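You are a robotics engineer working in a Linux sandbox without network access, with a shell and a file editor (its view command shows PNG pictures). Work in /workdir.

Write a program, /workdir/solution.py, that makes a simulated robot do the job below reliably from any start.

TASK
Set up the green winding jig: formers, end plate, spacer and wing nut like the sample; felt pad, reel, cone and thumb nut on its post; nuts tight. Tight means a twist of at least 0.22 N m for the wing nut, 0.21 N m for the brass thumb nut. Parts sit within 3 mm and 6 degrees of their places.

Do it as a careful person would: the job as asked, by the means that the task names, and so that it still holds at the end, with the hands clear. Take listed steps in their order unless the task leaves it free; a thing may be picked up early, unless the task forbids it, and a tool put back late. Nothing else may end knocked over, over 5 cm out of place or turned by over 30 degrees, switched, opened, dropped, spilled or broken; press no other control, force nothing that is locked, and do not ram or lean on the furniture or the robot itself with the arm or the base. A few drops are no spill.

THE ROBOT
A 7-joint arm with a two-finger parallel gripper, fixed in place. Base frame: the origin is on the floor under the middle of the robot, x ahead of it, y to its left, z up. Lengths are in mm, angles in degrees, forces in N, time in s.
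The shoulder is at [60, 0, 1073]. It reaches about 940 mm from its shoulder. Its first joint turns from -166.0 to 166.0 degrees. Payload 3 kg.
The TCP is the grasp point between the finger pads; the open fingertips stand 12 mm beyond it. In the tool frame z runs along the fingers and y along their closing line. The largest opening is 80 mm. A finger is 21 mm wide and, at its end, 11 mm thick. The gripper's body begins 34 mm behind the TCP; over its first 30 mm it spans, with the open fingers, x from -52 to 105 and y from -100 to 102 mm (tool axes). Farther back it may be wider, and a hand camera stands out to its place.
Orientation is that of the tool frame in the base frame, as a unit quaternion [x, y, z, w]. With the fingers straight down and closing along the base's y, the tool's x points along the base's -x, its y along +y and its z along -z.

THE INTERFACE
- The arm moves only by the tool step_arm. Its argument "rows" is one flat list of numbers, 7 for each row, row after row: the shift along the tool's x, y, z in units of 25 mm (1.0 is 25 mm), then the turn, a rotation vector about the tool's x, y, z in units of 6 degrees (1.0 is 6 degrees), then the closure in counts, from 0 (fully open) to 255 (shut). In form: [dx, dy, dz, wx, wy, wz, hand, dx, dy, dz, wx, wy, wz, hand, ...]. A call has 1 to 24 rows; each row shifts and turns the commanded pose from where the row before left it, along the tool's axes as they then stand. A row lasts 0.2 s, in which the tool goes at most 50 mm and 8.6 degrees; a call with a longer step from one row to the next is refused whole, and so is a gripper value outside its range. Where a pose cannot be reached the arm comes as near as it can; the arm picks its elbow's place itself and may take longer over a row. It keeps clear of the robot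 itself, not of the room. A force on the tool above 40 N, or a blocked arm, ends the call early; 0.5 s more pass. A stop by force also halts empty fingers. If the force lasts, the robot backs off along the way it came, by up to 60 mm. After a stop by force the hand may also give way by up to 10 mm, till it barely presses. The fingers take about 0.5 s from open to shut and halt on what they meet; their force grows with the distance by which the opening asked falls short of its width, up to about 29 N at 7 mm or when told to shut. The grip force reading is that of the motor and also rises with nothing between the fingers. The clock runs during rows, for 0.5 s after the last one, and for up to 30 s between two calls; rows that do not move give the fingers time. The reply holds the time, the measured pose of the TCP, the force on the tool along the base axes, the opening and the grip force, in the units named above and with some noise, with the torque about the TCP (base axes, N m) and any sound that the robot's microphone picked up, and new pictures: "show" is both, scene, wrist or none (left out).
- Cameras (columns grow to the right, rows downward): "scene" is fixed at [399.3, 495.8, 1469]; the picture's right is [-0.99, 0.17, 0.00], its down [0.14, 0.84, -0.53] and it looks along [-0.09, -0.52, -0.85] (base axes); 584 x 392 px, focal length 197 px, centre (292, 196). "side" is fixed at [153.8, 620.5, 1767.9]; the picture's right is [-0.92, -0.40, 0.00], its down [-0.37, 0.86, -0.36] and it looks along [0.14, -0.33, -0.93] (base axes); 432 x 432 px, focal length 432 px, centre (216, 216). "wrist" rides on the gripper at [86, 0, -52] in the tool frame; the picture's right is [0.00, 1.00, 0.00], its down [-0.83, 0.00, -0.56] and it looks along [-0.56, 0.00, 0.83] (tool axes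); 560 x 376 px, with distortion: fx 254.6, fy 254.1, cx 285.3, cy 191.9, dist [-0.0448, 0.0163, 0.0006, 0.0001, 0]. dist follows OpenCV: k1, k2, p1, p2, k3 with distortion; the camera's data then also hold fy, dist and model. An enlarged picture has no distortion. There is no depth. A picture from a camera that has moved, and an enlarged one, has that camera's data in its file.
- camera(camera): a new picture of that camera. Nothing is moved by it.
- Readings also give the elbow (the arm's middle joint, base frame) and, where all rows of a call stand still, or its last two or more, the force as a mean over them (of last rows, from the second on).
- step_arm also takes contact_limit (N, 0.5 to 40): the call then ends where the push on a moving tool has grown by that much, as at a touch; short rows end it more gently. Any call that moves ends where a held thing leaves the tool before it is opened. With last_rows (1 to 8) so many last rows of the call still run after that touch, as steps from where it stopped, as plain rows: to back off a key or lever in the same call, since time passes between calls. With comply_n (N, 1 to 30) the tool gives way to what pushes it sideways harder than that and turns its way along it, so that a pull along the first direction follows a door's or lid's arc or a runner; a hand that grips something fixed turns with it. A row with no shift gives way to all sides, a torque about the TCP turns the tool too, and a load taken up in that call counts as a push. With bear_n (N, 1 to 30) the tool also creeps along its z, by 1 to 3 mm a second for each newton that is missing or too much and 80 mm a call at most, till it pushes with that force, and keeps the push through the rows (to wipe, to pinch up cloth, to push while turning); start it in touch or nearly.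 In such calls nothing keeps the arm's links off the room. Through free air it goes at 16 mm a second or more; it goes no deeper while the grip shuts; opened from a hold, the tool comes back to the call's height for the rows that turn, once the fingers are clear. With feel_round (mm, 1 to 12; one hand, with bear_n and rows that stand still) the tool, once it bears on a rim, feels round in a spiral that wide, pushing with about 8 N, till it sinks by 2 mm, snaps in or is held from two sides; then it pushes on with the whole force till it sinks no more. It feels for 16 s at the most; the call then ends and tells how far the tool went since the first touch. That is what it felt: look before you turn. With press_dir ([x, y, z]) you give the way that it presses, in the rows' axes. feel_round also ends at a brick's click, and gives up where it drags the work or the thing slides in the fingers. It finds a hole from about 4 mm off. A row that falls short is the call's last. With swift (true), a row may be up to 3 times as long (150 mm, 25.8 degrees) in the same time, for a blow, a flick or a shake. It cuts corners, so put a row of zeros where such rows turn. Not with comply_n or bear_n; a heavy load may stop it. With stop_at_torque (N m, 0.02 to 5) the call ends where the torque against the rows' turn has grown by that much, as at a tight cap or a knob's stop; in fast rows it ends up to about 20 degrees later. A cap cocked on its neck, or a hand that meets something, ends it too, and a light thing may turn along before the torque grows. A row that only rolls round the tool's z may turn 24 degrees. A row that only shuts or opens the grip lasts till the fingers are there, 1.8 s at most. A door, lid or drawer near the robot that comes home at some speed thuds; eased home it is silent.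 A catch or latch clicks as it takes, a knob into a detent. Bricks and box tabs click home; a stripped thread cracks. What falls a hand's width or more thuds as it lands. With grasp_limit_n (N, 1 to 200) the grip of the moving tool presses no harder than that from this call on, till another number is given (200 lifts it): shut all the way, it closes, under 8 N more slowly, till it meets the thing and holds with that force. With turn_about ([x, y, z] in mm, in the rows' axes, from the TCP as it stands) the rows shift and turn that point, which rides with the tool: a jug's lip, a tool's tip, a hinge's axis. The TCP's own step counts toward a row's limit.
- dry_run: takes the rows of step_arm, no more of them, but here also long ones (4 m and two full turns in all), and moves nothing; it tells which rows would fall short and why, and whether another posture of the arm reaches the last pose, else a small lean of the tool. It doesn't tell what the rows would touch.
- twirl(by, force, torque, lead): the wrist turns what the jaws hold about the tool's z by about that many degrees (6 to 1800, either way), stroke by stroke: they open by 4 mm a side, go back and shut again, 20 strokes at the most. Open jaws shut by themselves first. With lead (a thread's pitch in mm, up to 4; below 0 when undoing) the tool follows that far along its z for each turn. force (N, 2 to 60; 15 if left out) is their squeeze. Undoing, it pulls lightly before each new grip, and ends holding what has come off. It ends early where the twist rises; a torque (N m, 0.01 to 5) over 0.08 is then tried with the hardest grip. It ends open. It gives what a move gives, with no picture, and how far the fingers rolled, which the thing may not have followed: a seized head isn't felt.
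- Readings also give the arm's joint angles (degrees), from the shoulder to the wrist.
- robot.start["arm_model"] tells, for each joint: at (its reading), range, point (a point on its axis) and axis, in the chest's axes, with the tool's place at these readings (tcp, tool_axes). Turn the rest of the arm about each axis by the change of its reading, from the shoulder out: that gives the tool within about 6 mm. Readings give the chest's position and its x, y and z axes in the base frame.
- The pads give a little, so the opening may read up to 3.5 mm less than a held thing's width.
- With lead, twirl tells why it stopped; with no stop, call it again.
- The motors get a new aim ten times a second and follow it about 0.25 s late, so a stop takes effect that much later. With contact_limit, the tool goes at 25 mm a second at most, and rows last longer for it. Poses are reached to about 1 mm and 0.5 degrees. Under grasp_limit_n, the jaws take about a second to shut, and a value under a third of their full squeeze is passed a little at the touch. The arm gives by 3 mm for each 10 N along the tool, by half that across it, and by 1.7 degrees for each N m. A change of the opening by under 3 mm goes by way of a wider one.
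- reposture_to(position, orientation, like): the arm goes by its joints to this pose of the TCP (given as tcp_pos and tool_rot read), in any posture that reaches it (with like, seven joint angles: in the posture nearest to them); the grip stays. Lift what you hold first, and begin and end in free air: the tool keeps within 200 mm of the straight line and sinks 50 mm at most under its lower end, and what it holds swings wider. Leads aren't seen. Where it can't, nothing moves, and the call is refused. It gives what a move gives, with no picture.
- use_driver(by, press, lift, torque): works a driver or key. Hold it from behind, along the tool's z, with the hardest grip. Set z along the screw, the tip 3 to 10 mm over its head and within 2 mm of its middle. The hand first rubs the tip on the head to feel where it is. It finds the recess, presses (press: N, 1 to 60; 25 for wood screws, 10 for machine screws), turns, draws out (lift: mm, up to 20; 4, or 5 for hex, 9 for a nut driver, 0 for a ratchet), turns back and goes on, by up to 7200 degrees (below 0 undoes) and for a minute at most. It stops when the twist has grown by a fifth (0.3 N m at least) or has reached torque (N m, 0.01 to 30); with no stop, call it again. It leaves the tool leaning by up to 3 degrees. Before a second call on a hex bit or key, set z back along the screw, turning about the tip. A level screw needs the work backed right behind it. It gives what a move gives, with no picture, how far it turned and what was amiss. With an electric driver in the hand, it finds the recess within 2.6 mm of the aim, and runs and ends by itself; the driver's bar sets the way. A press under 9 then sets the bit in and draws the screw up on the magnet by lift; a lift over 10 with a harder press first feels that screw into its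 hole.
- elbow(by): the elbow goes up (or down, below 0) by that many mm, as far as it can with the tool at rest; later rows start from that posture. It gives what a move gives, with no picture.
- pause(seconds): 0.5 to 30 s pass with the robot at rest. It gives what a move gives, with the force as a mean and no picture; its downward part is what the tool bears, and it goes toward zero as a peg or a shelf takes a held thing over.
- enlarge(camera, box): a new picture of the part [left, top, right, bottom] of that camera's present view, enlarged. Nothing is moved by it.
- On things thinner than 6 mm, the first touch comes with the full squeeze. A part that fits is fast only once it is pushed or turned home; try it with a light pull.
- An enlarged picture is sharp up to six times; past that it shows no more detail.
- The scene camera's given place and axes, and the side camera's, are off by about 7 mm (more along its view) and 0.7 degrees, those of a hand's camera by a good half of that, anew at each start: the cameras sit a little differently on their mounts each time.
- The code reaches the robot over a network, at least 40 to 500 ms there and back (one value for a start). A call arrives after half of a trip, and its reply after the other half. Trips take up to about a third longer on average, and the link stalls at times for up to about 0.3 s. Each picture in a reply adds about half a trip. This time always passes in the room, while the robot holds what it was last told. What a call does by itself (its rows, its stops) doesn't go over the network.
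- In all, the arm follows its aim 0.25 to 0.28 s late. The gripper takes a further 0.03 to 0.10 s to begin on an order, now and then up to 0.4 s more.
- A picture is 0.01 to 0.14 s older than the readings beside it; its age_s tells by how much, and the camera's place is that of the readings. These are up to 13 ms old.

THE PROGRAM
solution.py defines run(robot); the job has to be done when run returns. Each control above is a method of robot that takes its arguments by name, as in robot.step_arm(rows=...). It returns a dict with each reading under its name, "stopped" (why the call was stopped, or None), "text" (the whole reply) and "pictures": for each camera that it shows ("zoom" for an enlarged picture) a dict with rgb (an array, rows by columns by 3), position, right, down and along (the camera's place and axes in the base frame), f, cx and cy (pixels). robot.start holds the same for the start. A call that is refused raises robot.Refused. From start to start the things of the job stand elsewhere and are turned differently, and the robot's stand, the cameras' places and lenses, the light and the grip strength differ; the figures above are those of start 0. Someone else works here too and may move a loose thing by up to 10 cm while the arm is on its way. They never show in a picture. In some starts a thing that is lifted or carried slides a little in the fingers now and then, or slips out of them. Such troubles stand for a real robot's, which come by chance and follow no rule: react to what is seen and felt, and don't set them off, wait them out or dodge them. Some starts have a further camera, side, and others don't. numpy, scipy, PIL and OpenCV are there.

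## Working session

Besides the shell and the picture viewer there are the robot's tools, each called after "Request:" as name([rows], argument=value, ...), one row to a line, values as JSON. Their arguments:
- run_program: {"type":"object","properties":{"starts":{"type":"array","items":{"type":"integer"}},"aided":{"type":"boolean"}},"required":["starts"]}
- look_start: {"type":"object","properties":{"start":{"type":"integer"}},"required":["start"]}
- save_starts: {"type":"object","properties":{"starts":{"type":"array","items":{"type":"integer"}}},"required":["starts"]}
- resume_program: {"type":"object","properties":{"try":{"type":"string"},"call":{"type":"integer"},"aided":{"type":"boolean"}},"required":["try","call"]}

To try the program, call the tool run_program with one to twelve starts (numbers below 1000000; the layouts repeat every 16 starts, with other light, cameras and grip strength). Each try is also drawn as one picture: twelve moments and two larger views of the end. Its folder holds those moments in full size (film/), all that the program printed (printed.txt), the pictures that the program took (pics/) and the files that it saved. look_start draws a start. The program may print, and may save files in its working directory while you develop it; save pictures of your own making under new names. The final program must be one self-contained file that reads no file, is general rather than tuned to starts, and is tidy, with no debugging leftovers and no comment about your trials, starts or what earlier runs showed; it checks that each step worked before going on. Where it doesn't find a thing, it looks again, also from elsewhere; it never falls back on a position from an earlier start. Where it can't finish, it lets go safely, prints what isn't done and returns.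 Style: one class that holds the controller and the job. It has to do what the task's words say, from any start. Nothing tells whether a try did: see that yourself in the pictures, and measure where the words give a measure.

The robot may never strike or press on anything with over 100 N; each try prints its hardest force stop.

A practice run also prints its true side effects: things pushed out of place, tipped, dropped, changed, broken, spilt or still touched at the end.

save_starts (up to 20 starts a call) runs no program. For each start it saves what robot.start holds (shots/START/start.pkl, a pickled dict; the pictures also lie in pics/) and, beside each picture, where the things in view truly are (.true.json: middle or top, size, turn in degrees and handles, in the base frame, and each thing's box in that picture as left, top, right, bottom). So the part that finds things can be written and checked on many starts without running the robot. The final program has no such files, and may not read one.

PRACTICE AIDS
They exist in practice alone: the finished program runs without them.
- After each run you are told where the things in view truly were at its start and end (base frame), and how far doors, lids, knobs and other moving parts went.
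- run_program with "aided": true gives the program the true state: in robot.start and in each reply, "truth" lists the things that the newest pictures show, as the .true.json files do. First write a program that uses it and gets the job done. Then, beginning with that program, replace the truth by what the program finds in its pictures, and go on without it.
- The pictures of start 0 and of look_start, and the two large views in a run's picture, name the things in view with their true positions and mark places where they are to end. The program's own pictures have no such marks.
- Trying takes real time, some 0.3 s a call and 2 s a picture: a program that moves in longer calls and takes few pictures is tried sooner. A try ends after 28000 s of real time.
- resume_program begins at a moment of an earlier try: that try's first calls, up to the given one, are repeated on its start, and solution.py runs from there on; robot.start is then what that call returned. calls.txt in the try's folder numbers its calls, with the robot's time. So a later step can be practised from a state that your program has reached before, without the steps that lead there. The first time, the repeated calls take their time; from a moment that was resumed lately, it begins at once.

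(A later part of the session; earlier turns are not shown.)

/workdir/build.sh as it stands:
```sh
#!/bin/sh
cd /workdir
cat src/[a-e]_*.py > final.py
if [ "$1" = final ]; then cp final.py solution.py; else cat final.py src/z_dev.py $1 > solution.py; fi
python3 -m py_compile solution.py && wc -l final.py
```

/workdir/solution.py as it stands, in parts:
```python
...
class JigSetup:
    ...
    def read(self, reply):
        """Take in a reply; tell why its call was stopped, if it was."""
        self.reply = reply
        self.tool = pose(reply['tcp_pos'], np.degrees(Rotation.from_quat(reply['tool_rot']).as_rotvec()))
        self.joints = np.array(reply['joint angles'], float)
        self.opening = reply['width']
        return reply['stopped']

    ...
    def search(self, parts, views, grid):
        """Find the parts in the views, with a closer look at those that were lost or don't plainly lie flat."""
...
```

```bash
cd /workdir && cat src/c_arm.py
```

```text
class JigSetup:
    """The arm's controller and the job."""

    def __init__(self, robot):
        self.robot = robot
        self.chain = Record(**{key: np.array(value, float) for key, value in robot.start['arm_model'].items()})
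        self.chest = np.array(robot.start['chest position'], float)
        self.read(robot.start)
        self.aim, self.closure, self.snags = self.tool, 0, 0
        self.mount, self.white = np.eye(4), np.ones(3, np.float32)
        self.bench, self.surveys = USUAL_BENCH, 0
        self.jig = self.grid = self.clutter = self.worktop = None
        self.stacks = make_stacks()
        self.parts = [part for stack in self.stacks for part in stack]
        self.held = None
        self.to_do = ([f'mounting the {part.name}' for part in self.parts]
                      + [f'tightening the {stack[-1].name}' for stack in self.stacks])

    # ------------------------------------------------------------ the arm

    def read(self, reply):
        """Take in a reply; tell why its call was stopped, if it was."""
        self.reply = reply
        self.tool = pose(reply['tcp_pos'], np.degrees(Rotation.from_quat(reply['tool_rot']).as_rotvec()))
        self.joints = np.array(reply['joint angles'], float)
        self.opening = reply['width']
        return reply['stopped']

    def forward(self, joints):
        """The tool's pose at these joint angles, and a point and the direction of each joint's axis."""
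        frame, points, axes = pose(self.chest), [], []
        for point, axis, change in zip(self.chain.point, unit(self.chain.axis), joints - self.chain.at):
            points.append(moved(frame, point))
            axes.append(frame[:3, :3] @ axis)
            frame = frame @ pose(point, axis * change) @ pose(-point)
        tool = pose(self.chain.tcp)
        tool[:3, :3] = self.chain.tool_axes.T
        return frame @ tool, np.array(points), np.array(axes)

    def posture(self, target, spare=15):
        """Joint angles with the elbow up that reach the target with the wrist spare from its stops; or None."""
        bearing = bearing_of(place_of(target) - SHOULDER)
        joints = np.array([bearing, 25, 0, 100, 0, 55, bearing + 180 - yaw_of(target)])
        low, high = self.chain.range.T
        for _ in range(25):
            tool, points, axes = self.forward(joints)
            error = np.append(place_of(target) - place_of(tool), 4 * rotation_of(target @ inv(tool)))
            if norm(error) < 1:
                joints[6] = wrapped(joints[6] - (low[6] + high[6]) / 2) + (low[6] + high[6]) / 2
                return joints if low[6] + spare < joints[6] < high[6] - spare else None
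            rates = np.hstack([np.radians(np.cross(axes, place_of(tool) - points)), 4 * axes]).T
            rates[:, 2] *= .3
            step = rates.T @ np.linalg.solve(rates @ rates.T + .1 * np.eye(6), error) * [1, 1, .3, 1, 1, 1, 1]
            joints += step * min(1, 25 / np.abs(step).max())
            joints[:6] = np.clip(joints[:6], low[:6] + [3, 3, 3, 30, 3, 5], high[:6] - 3)
        return None

    def forearm(self, target):
        """Points all over the wrist and the near half of the forearm, with the tool at a target within reach."""
        _, points, axes = self.forward(self.posture(target))
        centres = points[5] + np.outer((0, 70, 140), unit(points[3] - points[5]))
        return np.vstack([centre + WRIST_SKIN for centre in (*centres, points[5] + 88 * axes[5])])

    def overhead(self, target):
        """The pose at travel height above the target."""
        return raised(target, max(0, self.bench + TRAVEL_HEIGHT - target[2, 3]))

    def reaches(self, target):
        """Whether the arm gets to the target and to above it, with the hand's body clear of the bench."""
        return body_of(target)[:, 2].min() > self.bench + 2 and all(
            self.posture(tool) is not None for tool in (target, self.overhead(target)))

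    def row(self, shift=(0, 0, 0), turn=(0, 0, 0)):
        return np.array([*np.divide(shift, 25), *np.divide(turn, 6), self.closure])

    def send(self, rows, **options):
        """Run rows and keep track of the commanded pose; tell why they ended early, if they did."""
        for first in range(0, len(rows), 24):
            batch = rows[first:first + 24]
            stopped = self.read(self.robot.step_arm(rows=np.ravel(batch).tolist(), show='none', **options))
            for row in batch:
                self.aim = self.aim @ pose(25 * row[:3], 6 * row[3:6])
            if 'bear_n' in options:
                self.aim = raised(self.aim, self.tool[2, 3] - self.aim[2, 3])
            if stopped or not is_near(self.tool, self.aim, 12, 7):
                self.aim = self.tool
                return stopped or 'the arm fell short'
        return None

    def follow(self, waypoints, pace=45, **options):
        """Go through the poses in straight lines, by at most pace a row; tell why that was stopped, if it was."""
        rows, here = [], self.aim
        for there in waypoints:
            change = inv(here) @ there
            shift, turn = place_of(change), rotation_of(change)
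            count = int(max(norm(shift) / pace, norm(turn) / 8)) + 1
            rows += [self.row(moved(spin(-turn * i / count), shift / count), turn / count) for i in range(count)]
            here = there
        return self.send(rows, **options)

    def lower(self, target):
        """Go down to the target or to a touch that is felt twice; tell how far above the target that is."""
        stopped = self.follow([target], pace=5, contact_limit=4)
        if 'force' in str(stopped) and self.tool[2, 3] > target[2, 3] + 1.5:
            self.follow([target], pace=5, contact_limit=4)
        return self.tool[2, 3] - target[2, 3]

    def rise(self):
        """Go straight up to travel height; tell if nothing held the hand back."""
        low = self.tool[2, 3] < self.bench + TRAVEL_HEIGHT - 15
        caught = low and 'force' in str(self.follow([raised(self.aim, 8), self.overhead(self.aim)]))
        self.snags = self.snags + 1 if caught else 0
        return not caught

    def swing(self, target):
        """Rise and go above the target by the joints, which also puts the elbow up; tell if that went through."""
        if self.snags > 2:
            raise RuntimeError('the hand is caught on something')
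        target = self.overhead(target)
        joints = self.posture(target, spare=8)
        if joints is None or not self.rise():
            return False
        try:
            stopped = self.read(self.robot.reposture_to(
                position=place_of(target).tolist(), orientation=Rotation.from_matrix(target[:3, :3]).as_quat().tolist(),
                like=joints.tolist()))
        except self.robot.Refused:
            return False
        self.aim = self.tool if stopped else target
        return not stopped

    def set_jaws(self, opening):
        self.closure = int(np.clip(round((80 - opening) / 80 * 255), 0, 255))
        self.send([self.row()])

    # ------------------------------------------------------------ taking pictures

    def picture(self, centre=None, span=None):
        """The hand camera's view, or an enlarged one that shows span to each side of a point."""
        if centre is None:
            reply = self.robot.camera(camera='wrist')
        else:
            whole = self.robot.start['pictures']['wrist']
            camera, limits = self.tool @ CAMERA @ self.mount, np.array(whole['rgb'].shape[1::-1])
            spot = pixels(np.array([[whole['f'], 0, whole['cx']], [0, whole['f'], whole['cy']], Z]), camera, centre)
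            half = max(span * whole['f'] / norm(centre - place_of(camera)), 31) * np.array([1.3, 1])
            half = np.minimum(half, limits / 2)
            spot = np.clip(spot, half, limits - half)
            reply = self.robot.enlarge(camera='wrist', box=[int(side) for side in (*spot - half, *spot + half)])
        view = self.corrected(make_view(next(iter(reply['pictures'].values()))))
        slack = (6 if self.clutter is None else 1) * np.array(list(product((-1, 1), repeat=3)))
        for solid in fingers(self.opening):
            corners = (np.vstack(solid)[:, None] + slack).reshape(-1, 3)
            cover(view.clear, pixels(view.lens, view.frame, moved(self.tool, corners)), 0)
        return view

    def corrected(self, view):
        """The view with the camera's measured mount, and its colours as shares of the bench's."""
        view.frame, view.rgb = view.frame @ self.mount, view.rgb / self.white
        return view

    def sight(self, point, distance, turn, lean):
        """Bring the camera to this distance from the point, turned from the way outward; tell if it got there."""
        tool = pointing_down((0, 0, 0), bearing_of(point - SHOULDER) + turn, lean)
        return self.swing(pose(point - moved(tool, place_of(CAMERA) + distance * moved(spin(-20 * Y), Z))) @ tool)

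    def view_from_above(self, spots, height=330):
        """Whole pictures straight down onto each of the spots, or as near to them as the arm gets."""
        views, visited = [], []
        self.set_jaws(80)
        for spot in spots:
            outward = (spot - SHOULDER)[:2]
            spot = np.append(SHOULDER[:2] + unit(outward) * np.clip(norm(outward), 340, 770), self.bench)
            if all(norm(spot - other) > 80 for other in visited) and self.sight(spot, height, -90, 20):
                visited.append(spot)
                views.append(self.picture())
        return views

    def view_round(self, point, span, stations, count):
        """Up to count enlarged pictures of the point, from those stations (turn, lean) that the arm gets to."""
        views = []
        for turn, lean in stations:
            if len(views) < count and self.sight(point, 300, turn, lean):
                views.append(self.picture(point, span))
        return views

    def survey(self):
        """Pictures of all the bench round the jig, each time from somewhat other places."""
        self.surveys += 1
        shift = moved(spin(137 * self.surveys * Z), 60 * X) * (self.surveys > 1)
        return self.view_from_above([moved(self.jig, shift + (x, y, 0)) for i, x in enumerate(np.linspace(280, -600, 6))
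                                     for y in (130, -50, -230)[::(-1) ** i]])
```

```bash
cd /workdir && ./build.sh final && awk 'length>120' solution.py; python3 - <<'EOF'
import ast,re,collections
s=open('solution.py').read(); t=ast.parse(s)
words=collections.Counter(re.findall(r'[A-Za-z_]\w*',s))
names=set()
for n in ast.walk(t):
    if isinstance(n,(ast.FunctionDef,ast.ClassDef)): names.add(n.name)
    if isinstance(n,ast.Name) and isinstance(n.ctx,ast.Store): names.add(n.id)
    if isinstance(n,(ast.Import,ast.ImportFrom)):
        for a in n.names: names.add((a.asname or a.name).split('.')[0])
print('used once:',[n for n in names if words[n]<2])
print([l for l in s.split('\n') if re.search(r'open\(|pickle|truth|debug|TODO|start \d|trial',l)])
EOF
grep -n '#' solution.py; md5sum solution.py
```

```text
1495 final.py
used once: ['__init__']
[]
20:# ---------------------------------------------------------------- poses
90:# ---------------------------------------------------------------- models
290:COLOURS = [  # the ranges of brightness, red over green and blue over green, where the bench has 1
322:# ---------------------------------------------------------------- pictures
654:    # ------------------------------------------------------------ the arm
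771:    # ------------------------------------------------------------ taking pictures
829:    # ------------------------------------------------------------ finding things
998:    # ------------------------------------------------------------ room for the hand
1151:    # ------------------------------------------------------------ handling parts
1366:    # ------------------------------------------------------------ the nuts
1449:    # ------------------------------------------------------------ the job
1d069a6d7345826353efbbf20ed59937  solution.py
```

Request:
run_program(starts=[423,424,425,426,427,428,429,430,431,432,433,434])

```text
start 423: the program ran to its end; ended at 703 s after 430 calls; force stops 0; side effects: none; picture: runs/069_start423/film.png
truly, at the start (base frame, mm): largest former middle [181.0, -638.0, 767.0], turned -128.0 degrees; large former middle [367.0, -425.0, 767.0], turned -96.0 degrees; small former middle [98.0, -708.0, 767.0], turned 70.0 degrees; smallest former middle [237.0, -538.0, 767.0], turned 132.0 degrees; end plate middle [553.0, -447.0, 765.0], turned 57.0 degrees; aluminium spacer middle [288.0, -613.0, 768.0], turned 13.0 degrees; red felt pad middle [392.0, -631.0, 764.0], turned -63.0 degrees; copper reel middle [202.0, -770.0, 782.0], turned -140.0 degrees; black cone middle [447.0, -526.0, 768.0], turned 74.0 degrees; wing nut middle [337.0, -678.0, 768.0], turned -3.0 degrees; brass thumb nut middle [571.0, -363.0, 767.0], turned 144.0 degrees; cone holder middle [608.0, -226.0, 768.0], turned -45.0 degrees; sample former set middle [711.0, -194.0, 823.0], turned -135.0 degrees
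truly, at the end (base frame, mm): largest former middle [532.0, -303.0, 819.0], turned -135.0 degrees; large former middle [532.0, -303.0, 834.0], turned -135.0 degrees; small former middle [532.0, -303.0, 849.0], turned 45.0 degrees; smallest former middle [532.0, -303.0, 864.0], turned -135.0 degrees; end plate middle [532.0, -303.0, 877.0], turned 45.0 degrees; aluminium spacer middle [531.0, -303.0, 889.0], turned 57.0 degrees; red felt pad middle [447.0, -387.0, 784.0], turned -28.0 degrees; copper reel middle [447.0, -388.0, 810.0], turned -100.0 degrees; black cone middle [447.0, -388.0, 834.0], turned 84.0 degrees; wing nut middle [532.0, -303.0, 906.0], turned 19.0 degrees; brass thumb nut middle [447.0, -387.0, 849.0], turned 15.0 degrees; cone holder middle [608.0, -226.0, 768.0], turned -45.0 degrees; plastic tub middle [629.0, -643.0, 803.0], turned 45.0 degrees; parts tray middle [742.0, -460.0, 772.0], turned 45.0 degrees; sample former set middle [711.0, -194.0, 823.0], turned -135.0 degrees
The felt pad slipped out of the fingers.
The jig is set up and both nuts are tight.

start 424: the program ran to its end; ended at 632 s after 411 calls; force stops 0; side effects: none; picture: runs/069_start424/film.png
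truly, at the start (base frame, mm): largest former middle [647.0, 184.0, 767.0], turned -48.0 degrees; large former middle [506.0, 325.0, 767.0], turned -58.0 degrees; small former middle [733.0, 39.0, 767.0], turned 46.0 degrees; smallest former middle [581.0, 256.0, 767.0], turned -45.0 degrees; end plate middle [631.0, 388.0, 765.0], turned 41.0 degrees; aluminium spacer middle [694.0, 118.0, 768.0], turned 163.0 degrees; red felt pad middle [690.0, 299.0, 764.0], turned -39.0 degrees; copper reel middle [784.0, 171.0, 782.0], turned 19.0 degrees; black cone middle [495.0, 532.0, 768.0], turned -54.0 degrees; wing nut middle [538.0, 189.0, 768.0], turned -79.0 degrees; brass thumb nut middle [540.0, 489.0, 767.0], turned 35.0 degrees
truly, at the end (base frame, mm): largest former middle [338.0, 496.0, 819.0], turned -45.0 degrees; large former middle [338.0, 496.0, 834.0], turned -45.0 degrees; small former middle [338.0, 496.0, 849.0], turned 135.0 degrees; smallest former middle [338.0, 496.0, 864.0], turned -45.0 degrees; end plate middle [338.0, 497.0, 877.0], turned 135.0 degrees; aluminium spacer middle [338.0, 496.0, 890.0], turned -151.0 degrees; red felt pad middle [423.0, 412.0, 784.0], turned 125.0 degrees; copper reel middle [423.0, 411.0, 810.0], turned 59.0 degrees; black cone middle [423.0, 412.0, 834.0], turned 14.0 degrees; wing nut middle [338.0, 496.0, 906.0], turned 140.0 degrees; brass thumb nut middle [423.0, 412.0, 849.0], turned 141.0 degrees; cone holder middle [262.0, 573.0, 768.0], turned 45.0 degrees; plastic tub middle [679.0, 594.0, 803.0], turned 135.0 degrees; parts tray middle [495.0, 707.0, 772.0], turned 135.0 degrees; sample former set middle [230.0, 675.0, 823.0], turned -45.0 degrees
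The jig is set up and both nuts are tight.

start 425: the program ran to its end; ended at 887 s after 483 calls; force stops 0; side effects: none; picture: runs/069_start425/film.png
truly, at the start (base frame, mm): largest former middle [745.0, 142.0, 767.0], turned -45.0 degrees; large former middle [567.0, 245.0, 767.0], turned -123.0 degrees; small former middle [828.0, 40.0, 767.0], turned -5.0 degrees; smallest former middle [694.0, 289.0, 767.0], turned -59.0 degrees; end plate middle [587.0, 499.0, 765.0], turned -137.0 degrees; aluminium spacer middle [519.0, 541.0, 768.0], turned -152.0 degrees; red felt pad middle [837.0, 286.0, 764.0], turned 97.0 degrees; copper reel middle [629.0, 373.0, 782.0], turned 145.0 degrees; black cone middle [469.0, 594.0, 768.0], turned 177.0 degrees; wing nut middle [874.0, 145.0, 768.0], turned 172.0 degrees; brass thumb nut middle [415.0, 396.0, 770.0], turned -114.0 degrees; cone holder middle [368.0, 537.0, 768.0], turned 45.0 degrees; sample former set middle [336.0, 640.0, 823.0], turned -45.0 degrees
truly, at the end (base frame, mm): largest former middle [444.0, 461.0, 819.0], turned -45.0 degrees; large former middle [444.0, 461.0, 834.0], turned -45.0 degrees; small former middle [444.0, 461.0, 849.0], turned -45.0 degrees; smallest former middle [444.0, 461.0, 864.0], turned -45.0 degrees; end plate middle [444.0, 461.0, 877.0], turned -45.0 degrees; aluminium spacer middle [445.0, 461.0, 890.0], turned -151.0 degrees; red felt pad middle [529.0, 376.0, 784.0], turned -77.0 degrees; copper reel middle [529.0, 376.0, 810.0], turned 147.0 degrees; black cone middle [529.0, 376.0, 834.0], turned -53.0 degrees; wing nut middle [444.0, 461.0, 906.0], turned 130.0 degrees; brass thumb nut middle [529.0, 376.0, 849.0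], turned 151.0 degrees; cone holder middle [368.0, 537.0, 768.0], turned 45.0 degrees; plastic tub middle [785.0, 559.0, 803.0], turned 135.0 degrees; parts tray middle [601.0, 672.0, 772.0], turned 135.0 degrees; sample former set middle [336.0, 640.0, 823.0], turned -45.0 degrees
The cone slipped out of the fingers.
The jig is set up and both nuts are tight.

start 426: the program ran to its end; ended at 714 s after 420 calls; force stops 0; side effects: none; picture: runs/069_start426/film.png
truly, at the start (base frame, mm): largest former middle [615.0, 286.0, 767.0], turned -44.0 degrees; large former middle [515.0, 374.0, 767.0], turned 119.0 degrees; small former middle [737.0, 136.0, 767.0], turned 4.0 degrees; smallest former middle [595.0, 486.0, 767.0], turned -47.0 degrees; end plate middle [541.0, 561.0, 765.0], turned 142.0 degrees; aluminium spacer middle [474.0, 598.0, 768.0], turned -136.0 degrees; red felt pad middle [689.0, 361.0, 764.0], turned -73.0 degrees; copper reel middle [826.0, 226.0, 782.0], turned 138.0 degrees; black cone middle [327.0, 704.0, 768.0], turned -135.0 degrees; wing nut middle [634.0, 208.0, 768.0], turned 27.0 degrees; brass thumb nut middle [473.0, 630.0, 767.0], turned -24.0 degrees; cone holder middle [262.0, 643.0, 768.0], turned 45.0 degrees
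truly, at the end (base frame, mm): largest former middle [338.0, 567.0, 819.0], turned -45.0 degrees; large former middle [338.0, 567.0, 834.0], turned 135.0 degrees; small former middle [338.0, 567.0, 849.0], turned 135.0 degrees; smallest former middle [338.0, 567.0, 864.0], turned -45.0 degrees; end plate middle [338.0, 567.0, 877.0], turned 135.0 degrees; aluminium spacer middle [338.0, 567.0, 890.0], turned -131.0 degrees; red felt pad middle [423.0, 482.0, 784.0], turned 88.0 degrees; copper reel middle [424.0, 482.0, 810.0], turned -39.0 degrees; black cone middle [423.0, 482.0, 834.0], turned -60.0 degrees; wing nut middle [338.0, 567.0, 906.0], turned 146.0 degrees; brass thumb nut middle [423.0, 482.0, 849.0], turned 100.0 degrees; cone holder middle [262.0, 643.0, 768.0], turned 45.0 degrees; plastic tub middle [679.0, 665.0, 803.0], turned 135.0 degrees; parts tray middle [495.0, 778.0, 772.0], turned 135.0 degrees; sample former set middle [230.0, 746.0, 823.0], turned -45.0 degrees
The jig is set up and both nuts are tight.

start 427: the program ran to its end; ended at 773 s after 428 calls; force stops 0; side effects: none; picture: runs/069_start427/film.png
truly, at the start (base frame, mm): largest former middle [403.0, 199.0, 767.0], turned -38.0 degrees; large former middle [259.0, 356.0, 767.0], turned -125.0 degrees; small former middle [491.0, 98.0, 767.0], turned 27.0 degrees; smallest former middle [352.0, 289.0, 767.0], turned -43.0 degrees; end plate middle [337.0, 461.0, 765.0], turned -132.0 degrees; aluminium spacer middle [187.0, 624.0, 768.0], turned -146.0 degrees; red felt pad middle [555.0, 164.0, 764.0], turned 22.0 degrees; copper reel middle [427.0, 369.0, 782.0], turned -113.0 degrees; black cone middle [279.0, 536.0, 768.0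], turned -20.0 degrees; wing nut middle [503.0, 248.0, 768.0], turned 93.0 degrees; brass thumb nut middle [133.0, 651.0, 767.0], turned -80.0 degrees; plastic tub middle [431.0, 629.0, 803.0], turned 135.0 degrees
truly, at the end (base frame, mm): largest former middle [90.0, 532.0, 819.0], turned -45.0 degrees; large former middle [91.0, 532.0, 834.0], turned -45.0 degrees; small former middle [90.0, 532.0, 849.0], turned 135.0 degrees; smallest former middle [90.0, 532.0, 864.0], turned -45.0 degrees; end plate middle [91.0, 532.0, 877.0], turned -45.0 degrees; aluminium spacer middle [91.0, 531.0, 890.0], turned -141.0 degrees; red felt pad middle [175.0, 447.0, 784.0], turned 72.0 degrees; copper reel middle [175.0, 446.0, 810.0], turned -64.0 degrees; black cone middle [175.0, 447.0, 834.0], turned 15.0 degrees; wing nut middle [91.0, 532.0, 906.0], turned 156.0 degrees; brass thumb nut middle [175.0, 447.0, 849.0], turned 90.0 degrees; cone holder middle [14.0, 608.0, 768.0], turned 45.0 degrees; plastic tub middle [431.0, 629.0, 803.0], turned 135.0 degrees; parts tray middle [247.0, 742.0, 772.0], turned 135.0 degrees; sample former set middle [-18.0, 711.0, 823.0], turned -45.0 degrees
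The jig is set up and both nuts are tight.

start 428: the program ran to its end; ended at 692 s after 415 calls; force stops 0; side effects: none; picture: runs/069_start428/film.png
truly, at the start (base frame, mm): largest former middle [427.0, 576.0, 767.0], turned -4.0 degrees; large former middle [316.0, 739.0, 767.0], turned -48.0 degrees; small former middle [532.0, 659.0, 767.0], turned -3.0 degrees; smallest former middle [306.0, 577.0, 767.0], turned -6.0 degrees; end plate middle [199.0, 743.0, 765.0], turned 175.0 degrees; aluminium spacer middle [185.0, 662.0, 768.0], turned -155.0 degrees; red felt pad middle [445.0, 691.0, 764.0], turned 119.0 degrees; copper reel middle [602.0, 535.0, 782.0], turned 12.0 degrees; black cone middle [140.0, 515.0, 768.0], turned 124.0 degrees; wing nut middle [523.0, 532.0, 768.0], turned 132.0 degrees; brass thumb nut middle [80.0, 692.0, 767.0], turned 51.0 degrees
truly, at the end (base frame, mm): largest former middle [-12.0, 590.0, 819.0], turned 0.0 degrees; large former middle [-12.0, 590.0, 834.0], turned 0.0 degrees; small former middle [-12.0, 590.0, 849.0], turned 0.0 degrees; smallest former middle [-12.0, 590.0, 864.0], turned 0.0 degrees; end plate middle [-12.0, 590.0, 877.0], turned 180.0 degrees; aluminium spacer middle [-13.0, 590.0, 889.0], turned -140.0 degrees; red felt pad middle [108.0, 590.0, 784.0], turned -131.0 degrees; copper reel middle [109.0, 590.0, 810.0], turned 62.0 degrees; black cone middle [108.0, 590.0, 834.0], turned 165.0 degrees; wing nut middle [-12.0, 590.0, 906.0], turned 144.0 degrees; brass thumb nut middle [108.0, 590.0, 849.0], turned 20.0 degrees; cone holder middle [-120.0, 590.0, 768.0], turned 90.0 degrees; plastic tub middle [160.0, 900.0, 803.0], turned 180.0 degrees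; parts tray middle [-50.0, 850.0, 772.0], turned -180.0 degrees; sample former set middle [-215.0, 640.0, 823.0], turned 0.0 degrees
The jig is set up and both nuts are tight.

start 429: the program ran to its end; ended at 686 s after 432 calls; force stops 0; side effects: none; picture: runs/069_start429/film.png
truly, at the start (base frame, mm): largest former middle [599.0, 107.0, 767.0], turned -51.0 degrees; large former middle [429.0, 237.0, 767.0], turned 104.0 degrees; small former middle [665.0, 29.0, 767.0], turned -58.0 degrees; smallest former middle [566.0, 217.0, 767.0], turned -50.0 degrees; end plate middle [448.0, 420.0, 765.0], turned 9.0 degrees; aluminium spacer middle [315.0, 256.0, 768.0], turned 38.0 degrees; red felt pad middle [652.0, 199.0, 764.0], turned -45.0 degrees; copper reel middle [556.0, 334.0, 782.0], turned -138.0 degrees; black cone middle [350.0, 527.0, 768.0], turned 57.0 degrees; wing nut middle [522.0, 148.0, 768.0], turned 157.0 degrees; brass thumb nut middle [91.0, 525.0, 767.0], turned 105.0 degrees
truly, at the end (base frame, mm): largest former middle [267.0, 426.0, 819.0], turned -45.0 degrees; large former middle [267.0, 425.0, 834.0], turned 135.0 degrees; small former middle [267.0, 426.0, 849.0], turned -45.0 degrees; smallest former middle [268.0, 426.0, 864.0], turned -45.0 degrees; end plate middle [267.0, 425.0, 877.0], turned -45.0 degrees; aluminium spacer middle [267.0, 426.0, 890.0], turned 55.0 degrees; red felt pad middle [352.0, 340.0, 784.0], turned 86.0 degrees; copper reel middle [353.0, 341.0, 810.0], turned -88.0 degrees; black cone middle [352.0, 341.0, 834.0], turned 27.0 degrees; wing nut middle [267.0, 426.0, 906.0], turned -26.0 degrees; brass thumb nut middle [352.0, 341.0, 849.0], turned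 147.0 degrees; cone holder middle [191.0, 502.0, 768.0], turned 45.0 degrees; plastic tub middle [608.0, 523.0, 803.0], turned 135.0 degrees; sample former set middle [159.0, 605.0, 823.0], turned -45.0 degrees; parts tray middle [424.0, 636.0, 772.0], turned 135.0 degrees
The jig is set up and both nuts are tight.

start 430: the program ran to its end; ended at 806 s after 454 calls; force stops 0; side effects: none; picture: runs/069_start430/film.png
truly, at the start (base frame, mm): largest former middle [239.0, -636.0, 767.0], turned -134.0 degrees; large former middle [418.0, -483.0, 767.0], turned 103.0 degrees; small former middle [154.0, -716.0, 767.0], turned -89.0 degrees; smallest former middle [355.0, -575.0, 767.0], turned -132.0 degrees; end plate middle [626.0, -440.0, 765.0], turned 68.0 degrees; aluminium spacer middle [268.0, -553.0, 768.0], turned -53.0 degrees; red felt pad middle [530.0, -518.0, 764.0], turned 5.0 degrees; copper reel middle [299.0, -762.0, 782.0], turned -134.0 degrees; black cone middle [468.0, -328.0, 768.0], turned -38.0 degrees; wing nut middle [459.0, -596.0, 768.0], turned 88.0 degrees; brass thumb nut middle [650.0, -437.0, 777.0], turned -128.0 degrees; cone holder middle [643.0, -262.0, 768.0], turned -45.0 degrees
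truly, at the end (base frame, mm): largest former middle [567.0, -338.0, 819.0], turned -135.0 degrees; large former middle [567.0, -338.0, 834.0], turned 45.0 degrees; small former middle [567.0, -338.0, 849.0], turned 45.0 degrees; smallest former middle [567.0, -338.0, 864.0], turned -135.0 degrees; end plate middle [567.0, -338.0, 877.0], turned 45.0 degrees; aluminium spacer middle [566.0, -338.0, 890.0], turned -13.0 degrees; red felt pad middle [482.0, -423.0, 784.0], turned 79.0 degrees; copper reel middle [482.0, -423.0, 810.0], turned -45.0 degrees; black cone middle [482.0, -423.0, 834.0], turned 4.0 degrees; wing nut middle [567.0, -338.0, 906.0], turned -149.0 degrees; brass thumb nut middle [482.0, -423.0, 849.0], turned 77.0 degrees; cone holder middle [643.0, -262.0, 768.0], turned -45.0 degrees; plastic tub middle [665.0, -679.0, 803.0], turned 45.0 degrees; sample former set middle [746.0, -230.0, 823.0], turned -135.0 degrees; parts tray middle [778.0, -495.0, 772.0], turned 45.0 degrees
The jig is set up and both nuts are tight.

start 431: the program ran to its end; ended at 843 s after 488 calls; force stops 0; side effects: none; picture: runs/069_start431/film.png
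truly, at the start (base frame, mm): largest former middle [620.0, -293.0, 767.0], turned -96.0 degrees; large former middle [569.0, -76.0, 767.0], turned -17.0 degrees; small former middle [782.0, -142.0, 767.0], turned -133.0 degrees; smallest former middle [632.0, -198.0, 767.0], turned -91.0 degrees; end plate middle [787.0, -25.0, 765.0], turned -61.0 degrees; aluminium spacer middle [726.0, 152.0, 768.0], turned 101.0 degrees; red felt pad middle [588.0, -430.0, 764.0], turned 3.0 degrees; copper reel middle [727.0, -360.0, 782.0], turned -91.0 degrees; black cone middle [588.0, 151.0, 780.0], turned 6.0 degrees; wing nut middle [725.0, -461.0, 768.0], turned -159.0 degrees; brass thumb nut middle [681.0, 230.0, 772.0], turned 126.0 degrees
truly, at the end (base frame, mm): largest former middle [640.0, 162.0, 819.0], turned -90.0 degrees; large former middle [640.0, 162.0, 834.0], turned 90.0 degrees; small former middle [640.0, 162.0, 849.0], turned -90.0 degrees; smallest former middle [640.0, 162.0, 864.0], turned -90.0 degrees; end plate middle [640.0, 162.0, 877.0], turned -90.0 degrees; aluminium spacer middle [640.0, 162.0, 889.0], turned 93.0 degrees; red felt pad middle [640.0, 42.0, 784.0], turned 51.0 degrees; copper reel middle [641.0, 41.0, 810.0], turned -11.0 degrees; black cone middle [640.0, 42.0, 834.0], turned -109.0 degrees; wing nut middle [640.0, 162.0, 906.0], turned -129.0 degrees; brass thumb nut middle [640.0, 42.0, 849.0], turned -175.0 degrees; cone holder middle [640.0, 270.0, 768.0], turned 0.0 degrees; plastic tub middle [950.0, -10.0, 803.0], turned 90.0 degrees; parts tray middle [900.0, 200.0, 772.0], turned 90.0 degrees; sample former set middle [690.0, 365.0, 823.0], turned -90.0 degrees
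The jig is set up and both nuts are tight.

start 432: the program ran to its end; ended at 931 s after 516 calls; force stops 0; side effects: none; picture: runs/069_start432/film.png
truly, at the start (base frame, mm): largest former middle [484.0, 265.0, 767.0], turned -32.0 degrees; large former middle [326.0, 416.0, 767.0], turned 106.0 degrees; small former middle [557.0, 146.0, 767.0], turned -103.0 degrees; smallest former middle [395.0, 324.0, 767.0], turned -39.0 degrees; end plate middle [372.0, 531.0, 765.0], turned -139.0 degrees; aluminium spacer middle [472.0, 511.0, 768.0], turned -56.0 degrees; red felt pad middle [550.0, 366.0, 764.0], turned -57.0 degrees; copper reel middle [602.0, 320.0, 782.0], turned -45.0 degrees; black cone middle [243.0, 615.0, 770.0], turned -157.0 degrees; wing nut middle [447.0, 445.0, 768.0], turned 58.0 degrees; brass thumb nut middle [230.0, 446.0, 773.0], turned 8.0 degrees
truly, at the end (base frame, mm): largest former middle [161.0, 603.0, 819.0], turned -45.0 degrees; large former middle [161.0, 602.0, 834.0], turned 135.0 degrees; small former middle [161.0, 602.0, 849.0], turned -45.0 degrees; smallest former middle [161.0, 602.0, 864.0], turned -45.0 degrees; end plate middle [161.0, 603.0, 877.0], turned -45.0 degrees; aluminium spacer middle [161.0, 603.0, 890.0], turned -29.0 degrees; red felt pad middle [246.0, 518.0, 784.0], turned 29.0 degrees; copper reel middle [246.0, 518.0, 810.0], turned 44.0 degrees; black cone middle [246.0, 517.0, 834.0], turned -89.0 degrees; wing nut middle [161.0, 602.0, 906.0], turned 135.0 degrees; brass thumb nut middle [246.0, 518.0, 849.0], turned -99.0 degrees; cone holder middle [85.0, 679.0, 768.0], turned 45.0 degrees; plastic tub middle [502.0, 700.0, 803.0], turned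 135.0 degrees; parts tray middle [318.0, 813.0, 772.0], turned 135.0 degrees; sample former set middle [53.0, 781.0, 823.0], turned -45.0 degrees
The thumb nut slipped out of the fingers.
The jig is set up and both nuts are tight.

start 433: the program ran to its end; ended at 965 s after 519 calls; force stops 0; side effects: none; picture: runs/069_start433/film.png
truly, at the start (base frame, mm): largest former middle [677.0, 255.0, 767.0], turned 21.0 degrees; large former middle [523.0, 203.0, 767.0], turned 152.0 degrees; small former middle [863.0, 11.0, 767.0], turned -29.0 degrees; smallest former middle [643.0, 92.0, 767.0], turned -144.0 degrees; end plate middle [561.0, 391.0, 765.0], turned 55.0 degrees; aluminium spacer middle [715.0, 36.0, 768.0], turned -93.0 degrees; red felt pad middle [774.0, -64.0, 764.0], turned -4.0 degrees; copper reel middle [729.0, 142.0, 782.0], turned -55.0 degrees; black cone middle [489.0, 461.0, 768.0], turned 13.0 degrees; wing nut middle [555.0, 306.0, 768.0], turned 103.0 degrees; brass thumb nut middle [408.0, 540.0, 767.0], turned 96.0 degrees; cone holder middle [340.0, 506.0, 768.0], turned 37.0 degrees
truly, at the end (base frame, mm): largest former middle [373.0, 391.0, 819.0], turned 135.0 degrees; large former middle [373.0, 390.0, 834.0], turned 135.0 degrees; small former middle [373.0, 390.0, 849.0], turned -45.0 degrees; smallest former middle [373.0, 390.0, 864.0], turned -45.0 degrees; end plate middle [373.0, 390.0, 877.0], turned 135.0 degrees; aluminium spacer middle [373.0, 390.0, 890.0], turned -42.0 degrees; red felt pad middle [458.0, 305.0, 784.0], turned 29.0 degrees; copper reel middle [459.0, 306.0, 810.0], turned -46.0 degrees; black cone middle [458.0, 305.0, 834.0], turned -49.0 degrees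; wing nut middle [373.0, 390.0, 906.0], turned -66.0 degrees; brass thumb nut middle [458.0, 305.0, 849.0], turned 50.0 degrees; cone holder middle [340.0, 506.0, 768.0], turned 37.0 degrees; plastic tub middle [714.0, 488.0, 803.0], turned 135.0 degrees; parts tray middle [530.0, 601.0, 772.0], turned 135.0 degrees; sample former set middle [265.0, 569.0, 823.0], turned -45.0 degrees
The large former slipped out of the fingers.
The wing nut slipped out of the fingers.
The jig is set up and both nuts are tight.

start 434: the program ran to its end; ended at 962 s after 513 calls; force stops 0; side effects: none; picture: runs/069_start434/film.png
truly, at the start (base frame, mm): largest former middle [701.0, -307.0, 767.0], turned -93.0 degrees; large former middle [825.0, -70.0, 767.0], turned -59.0 degrees; small former middle [692.0, -468.0, 767.0], turned 180.0 degrees; smallest former middle [689.0, -166.0, 767.0], turned 83.0 degrees; end plate middle [807.0, 101.0, 765.0], turned -162.0 degrees; aluminium spacer middle [697.0, -98.0, 768.0], turned 125.0 degrees; red felt pad middle [773.0, -495.0, 764.0], turned -141.0 degrees; copper reel middle [792.0, -415.0, 782.0], turned -82.0 degrees; black cone middle [844.0, 62.0, 773.0], turned 53.0 degrees; wing nut middle [799.0, -221.0, 768.0], turned 49.0 degrees; brass thumb nut middle [768.0, 186.0, 767.0], turned -114.0 degrees
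truly, at the end (base frame, mm): largest former middle [690.0, 112.0, 819.0], turned -90.0 degrees; large former middle [690.0, 112.0, 834.0], turned -90.0 degrees; small former middle [690.0, 112.0, 849.0], turned -90.0 degrees; smallest former middle [690.0, 112.0, 864.0], turned 90.0 degrees; end plate middle [690.0, 112.0, 877.0], turned -90.0 degrees; aluminium spacer middle [690.0, 112.0, 890.0], turned 143.0 degrees; red felt pad middle [690.0, -7.0, 784.0], turned -9.0 degrees; copper reel middle [690.0, -8.0, 810.0], turned 56.0 degrees; black cone middle [690.0, -8.0, 834.0], turned 57.0 degrees; wing nut middle [690.0, 112.0, 906.0], turned 101.0 degrees; brass thumb nut middle [690.0, -8.0, 849.0], turned -102.0 degrees; cone holder middle [690.0, 220.0, 768.0], turned 0.0 degrees; plastic tub middle [1000.0, -60.0, 803.0], turned 90.0 degrees; parts tray middle [950.0, 150.0, 772.0], turned 90.0 degrees; sample former set middle [740.0, 315.0, 823.0], turned -90.0 degrees
The jig is set up and both nuts are tight.
```

```bash
cd /workdir && md5sum solution.py && ls runs/069_start433 | head && grep -n -i 'torque' runs/069_start433/calls.txt | tail -8 | cut -c1-260; tail -3 runs/069_start433/calls.txt | cut -c1-260
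```

```text
1d069a6d7345826353efbbf20ed59937  solution.py
calls.txt
film
film.png
pics
printed.txt
solution.py
517 962.1 s enlarge
518 963.4 s step_arm
519 964.9 s step_arm
```

View /workdir/runs/069_start433/film.png

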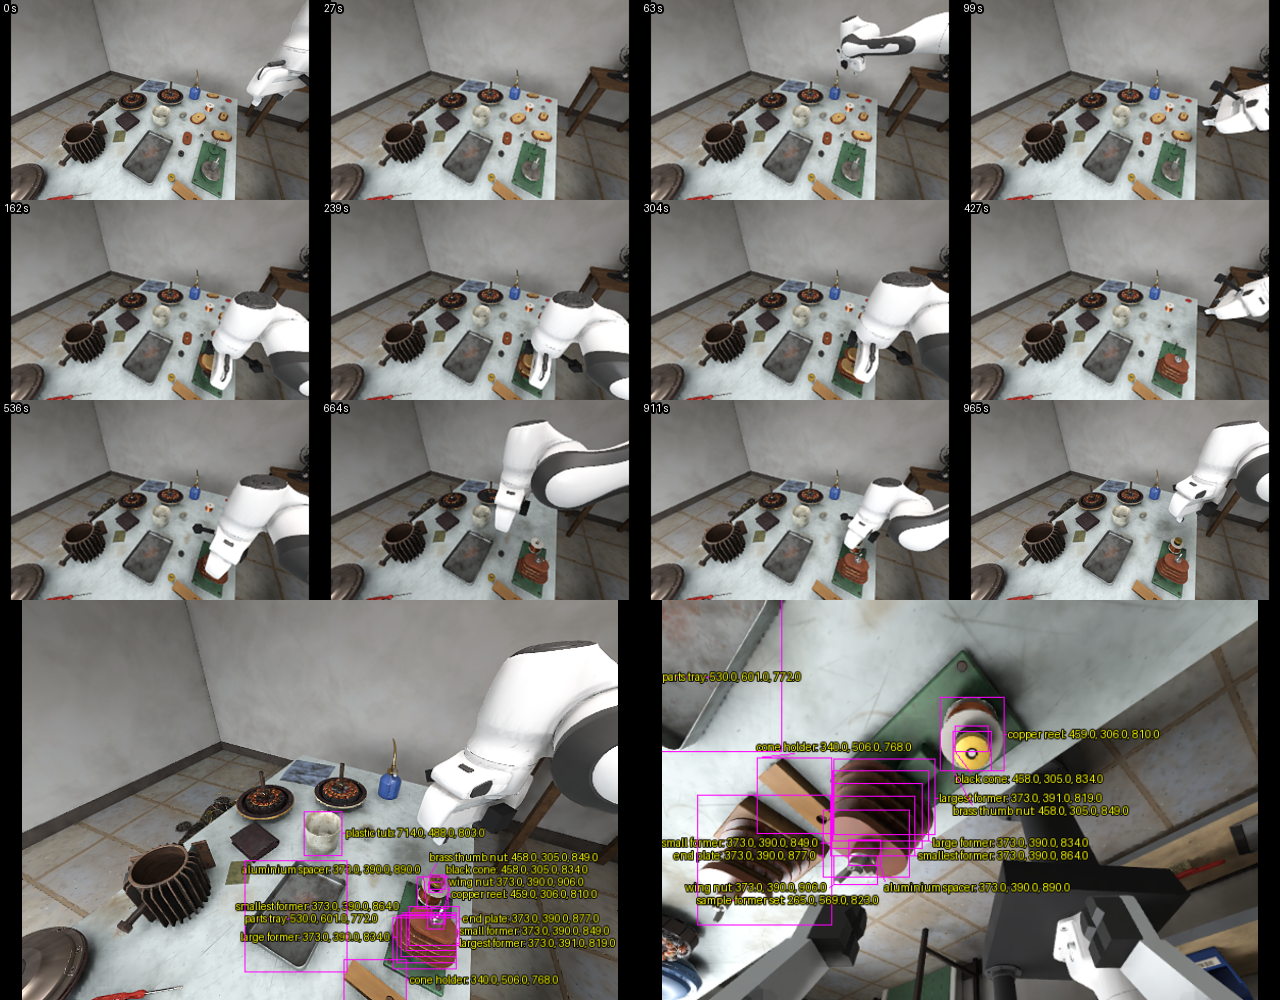

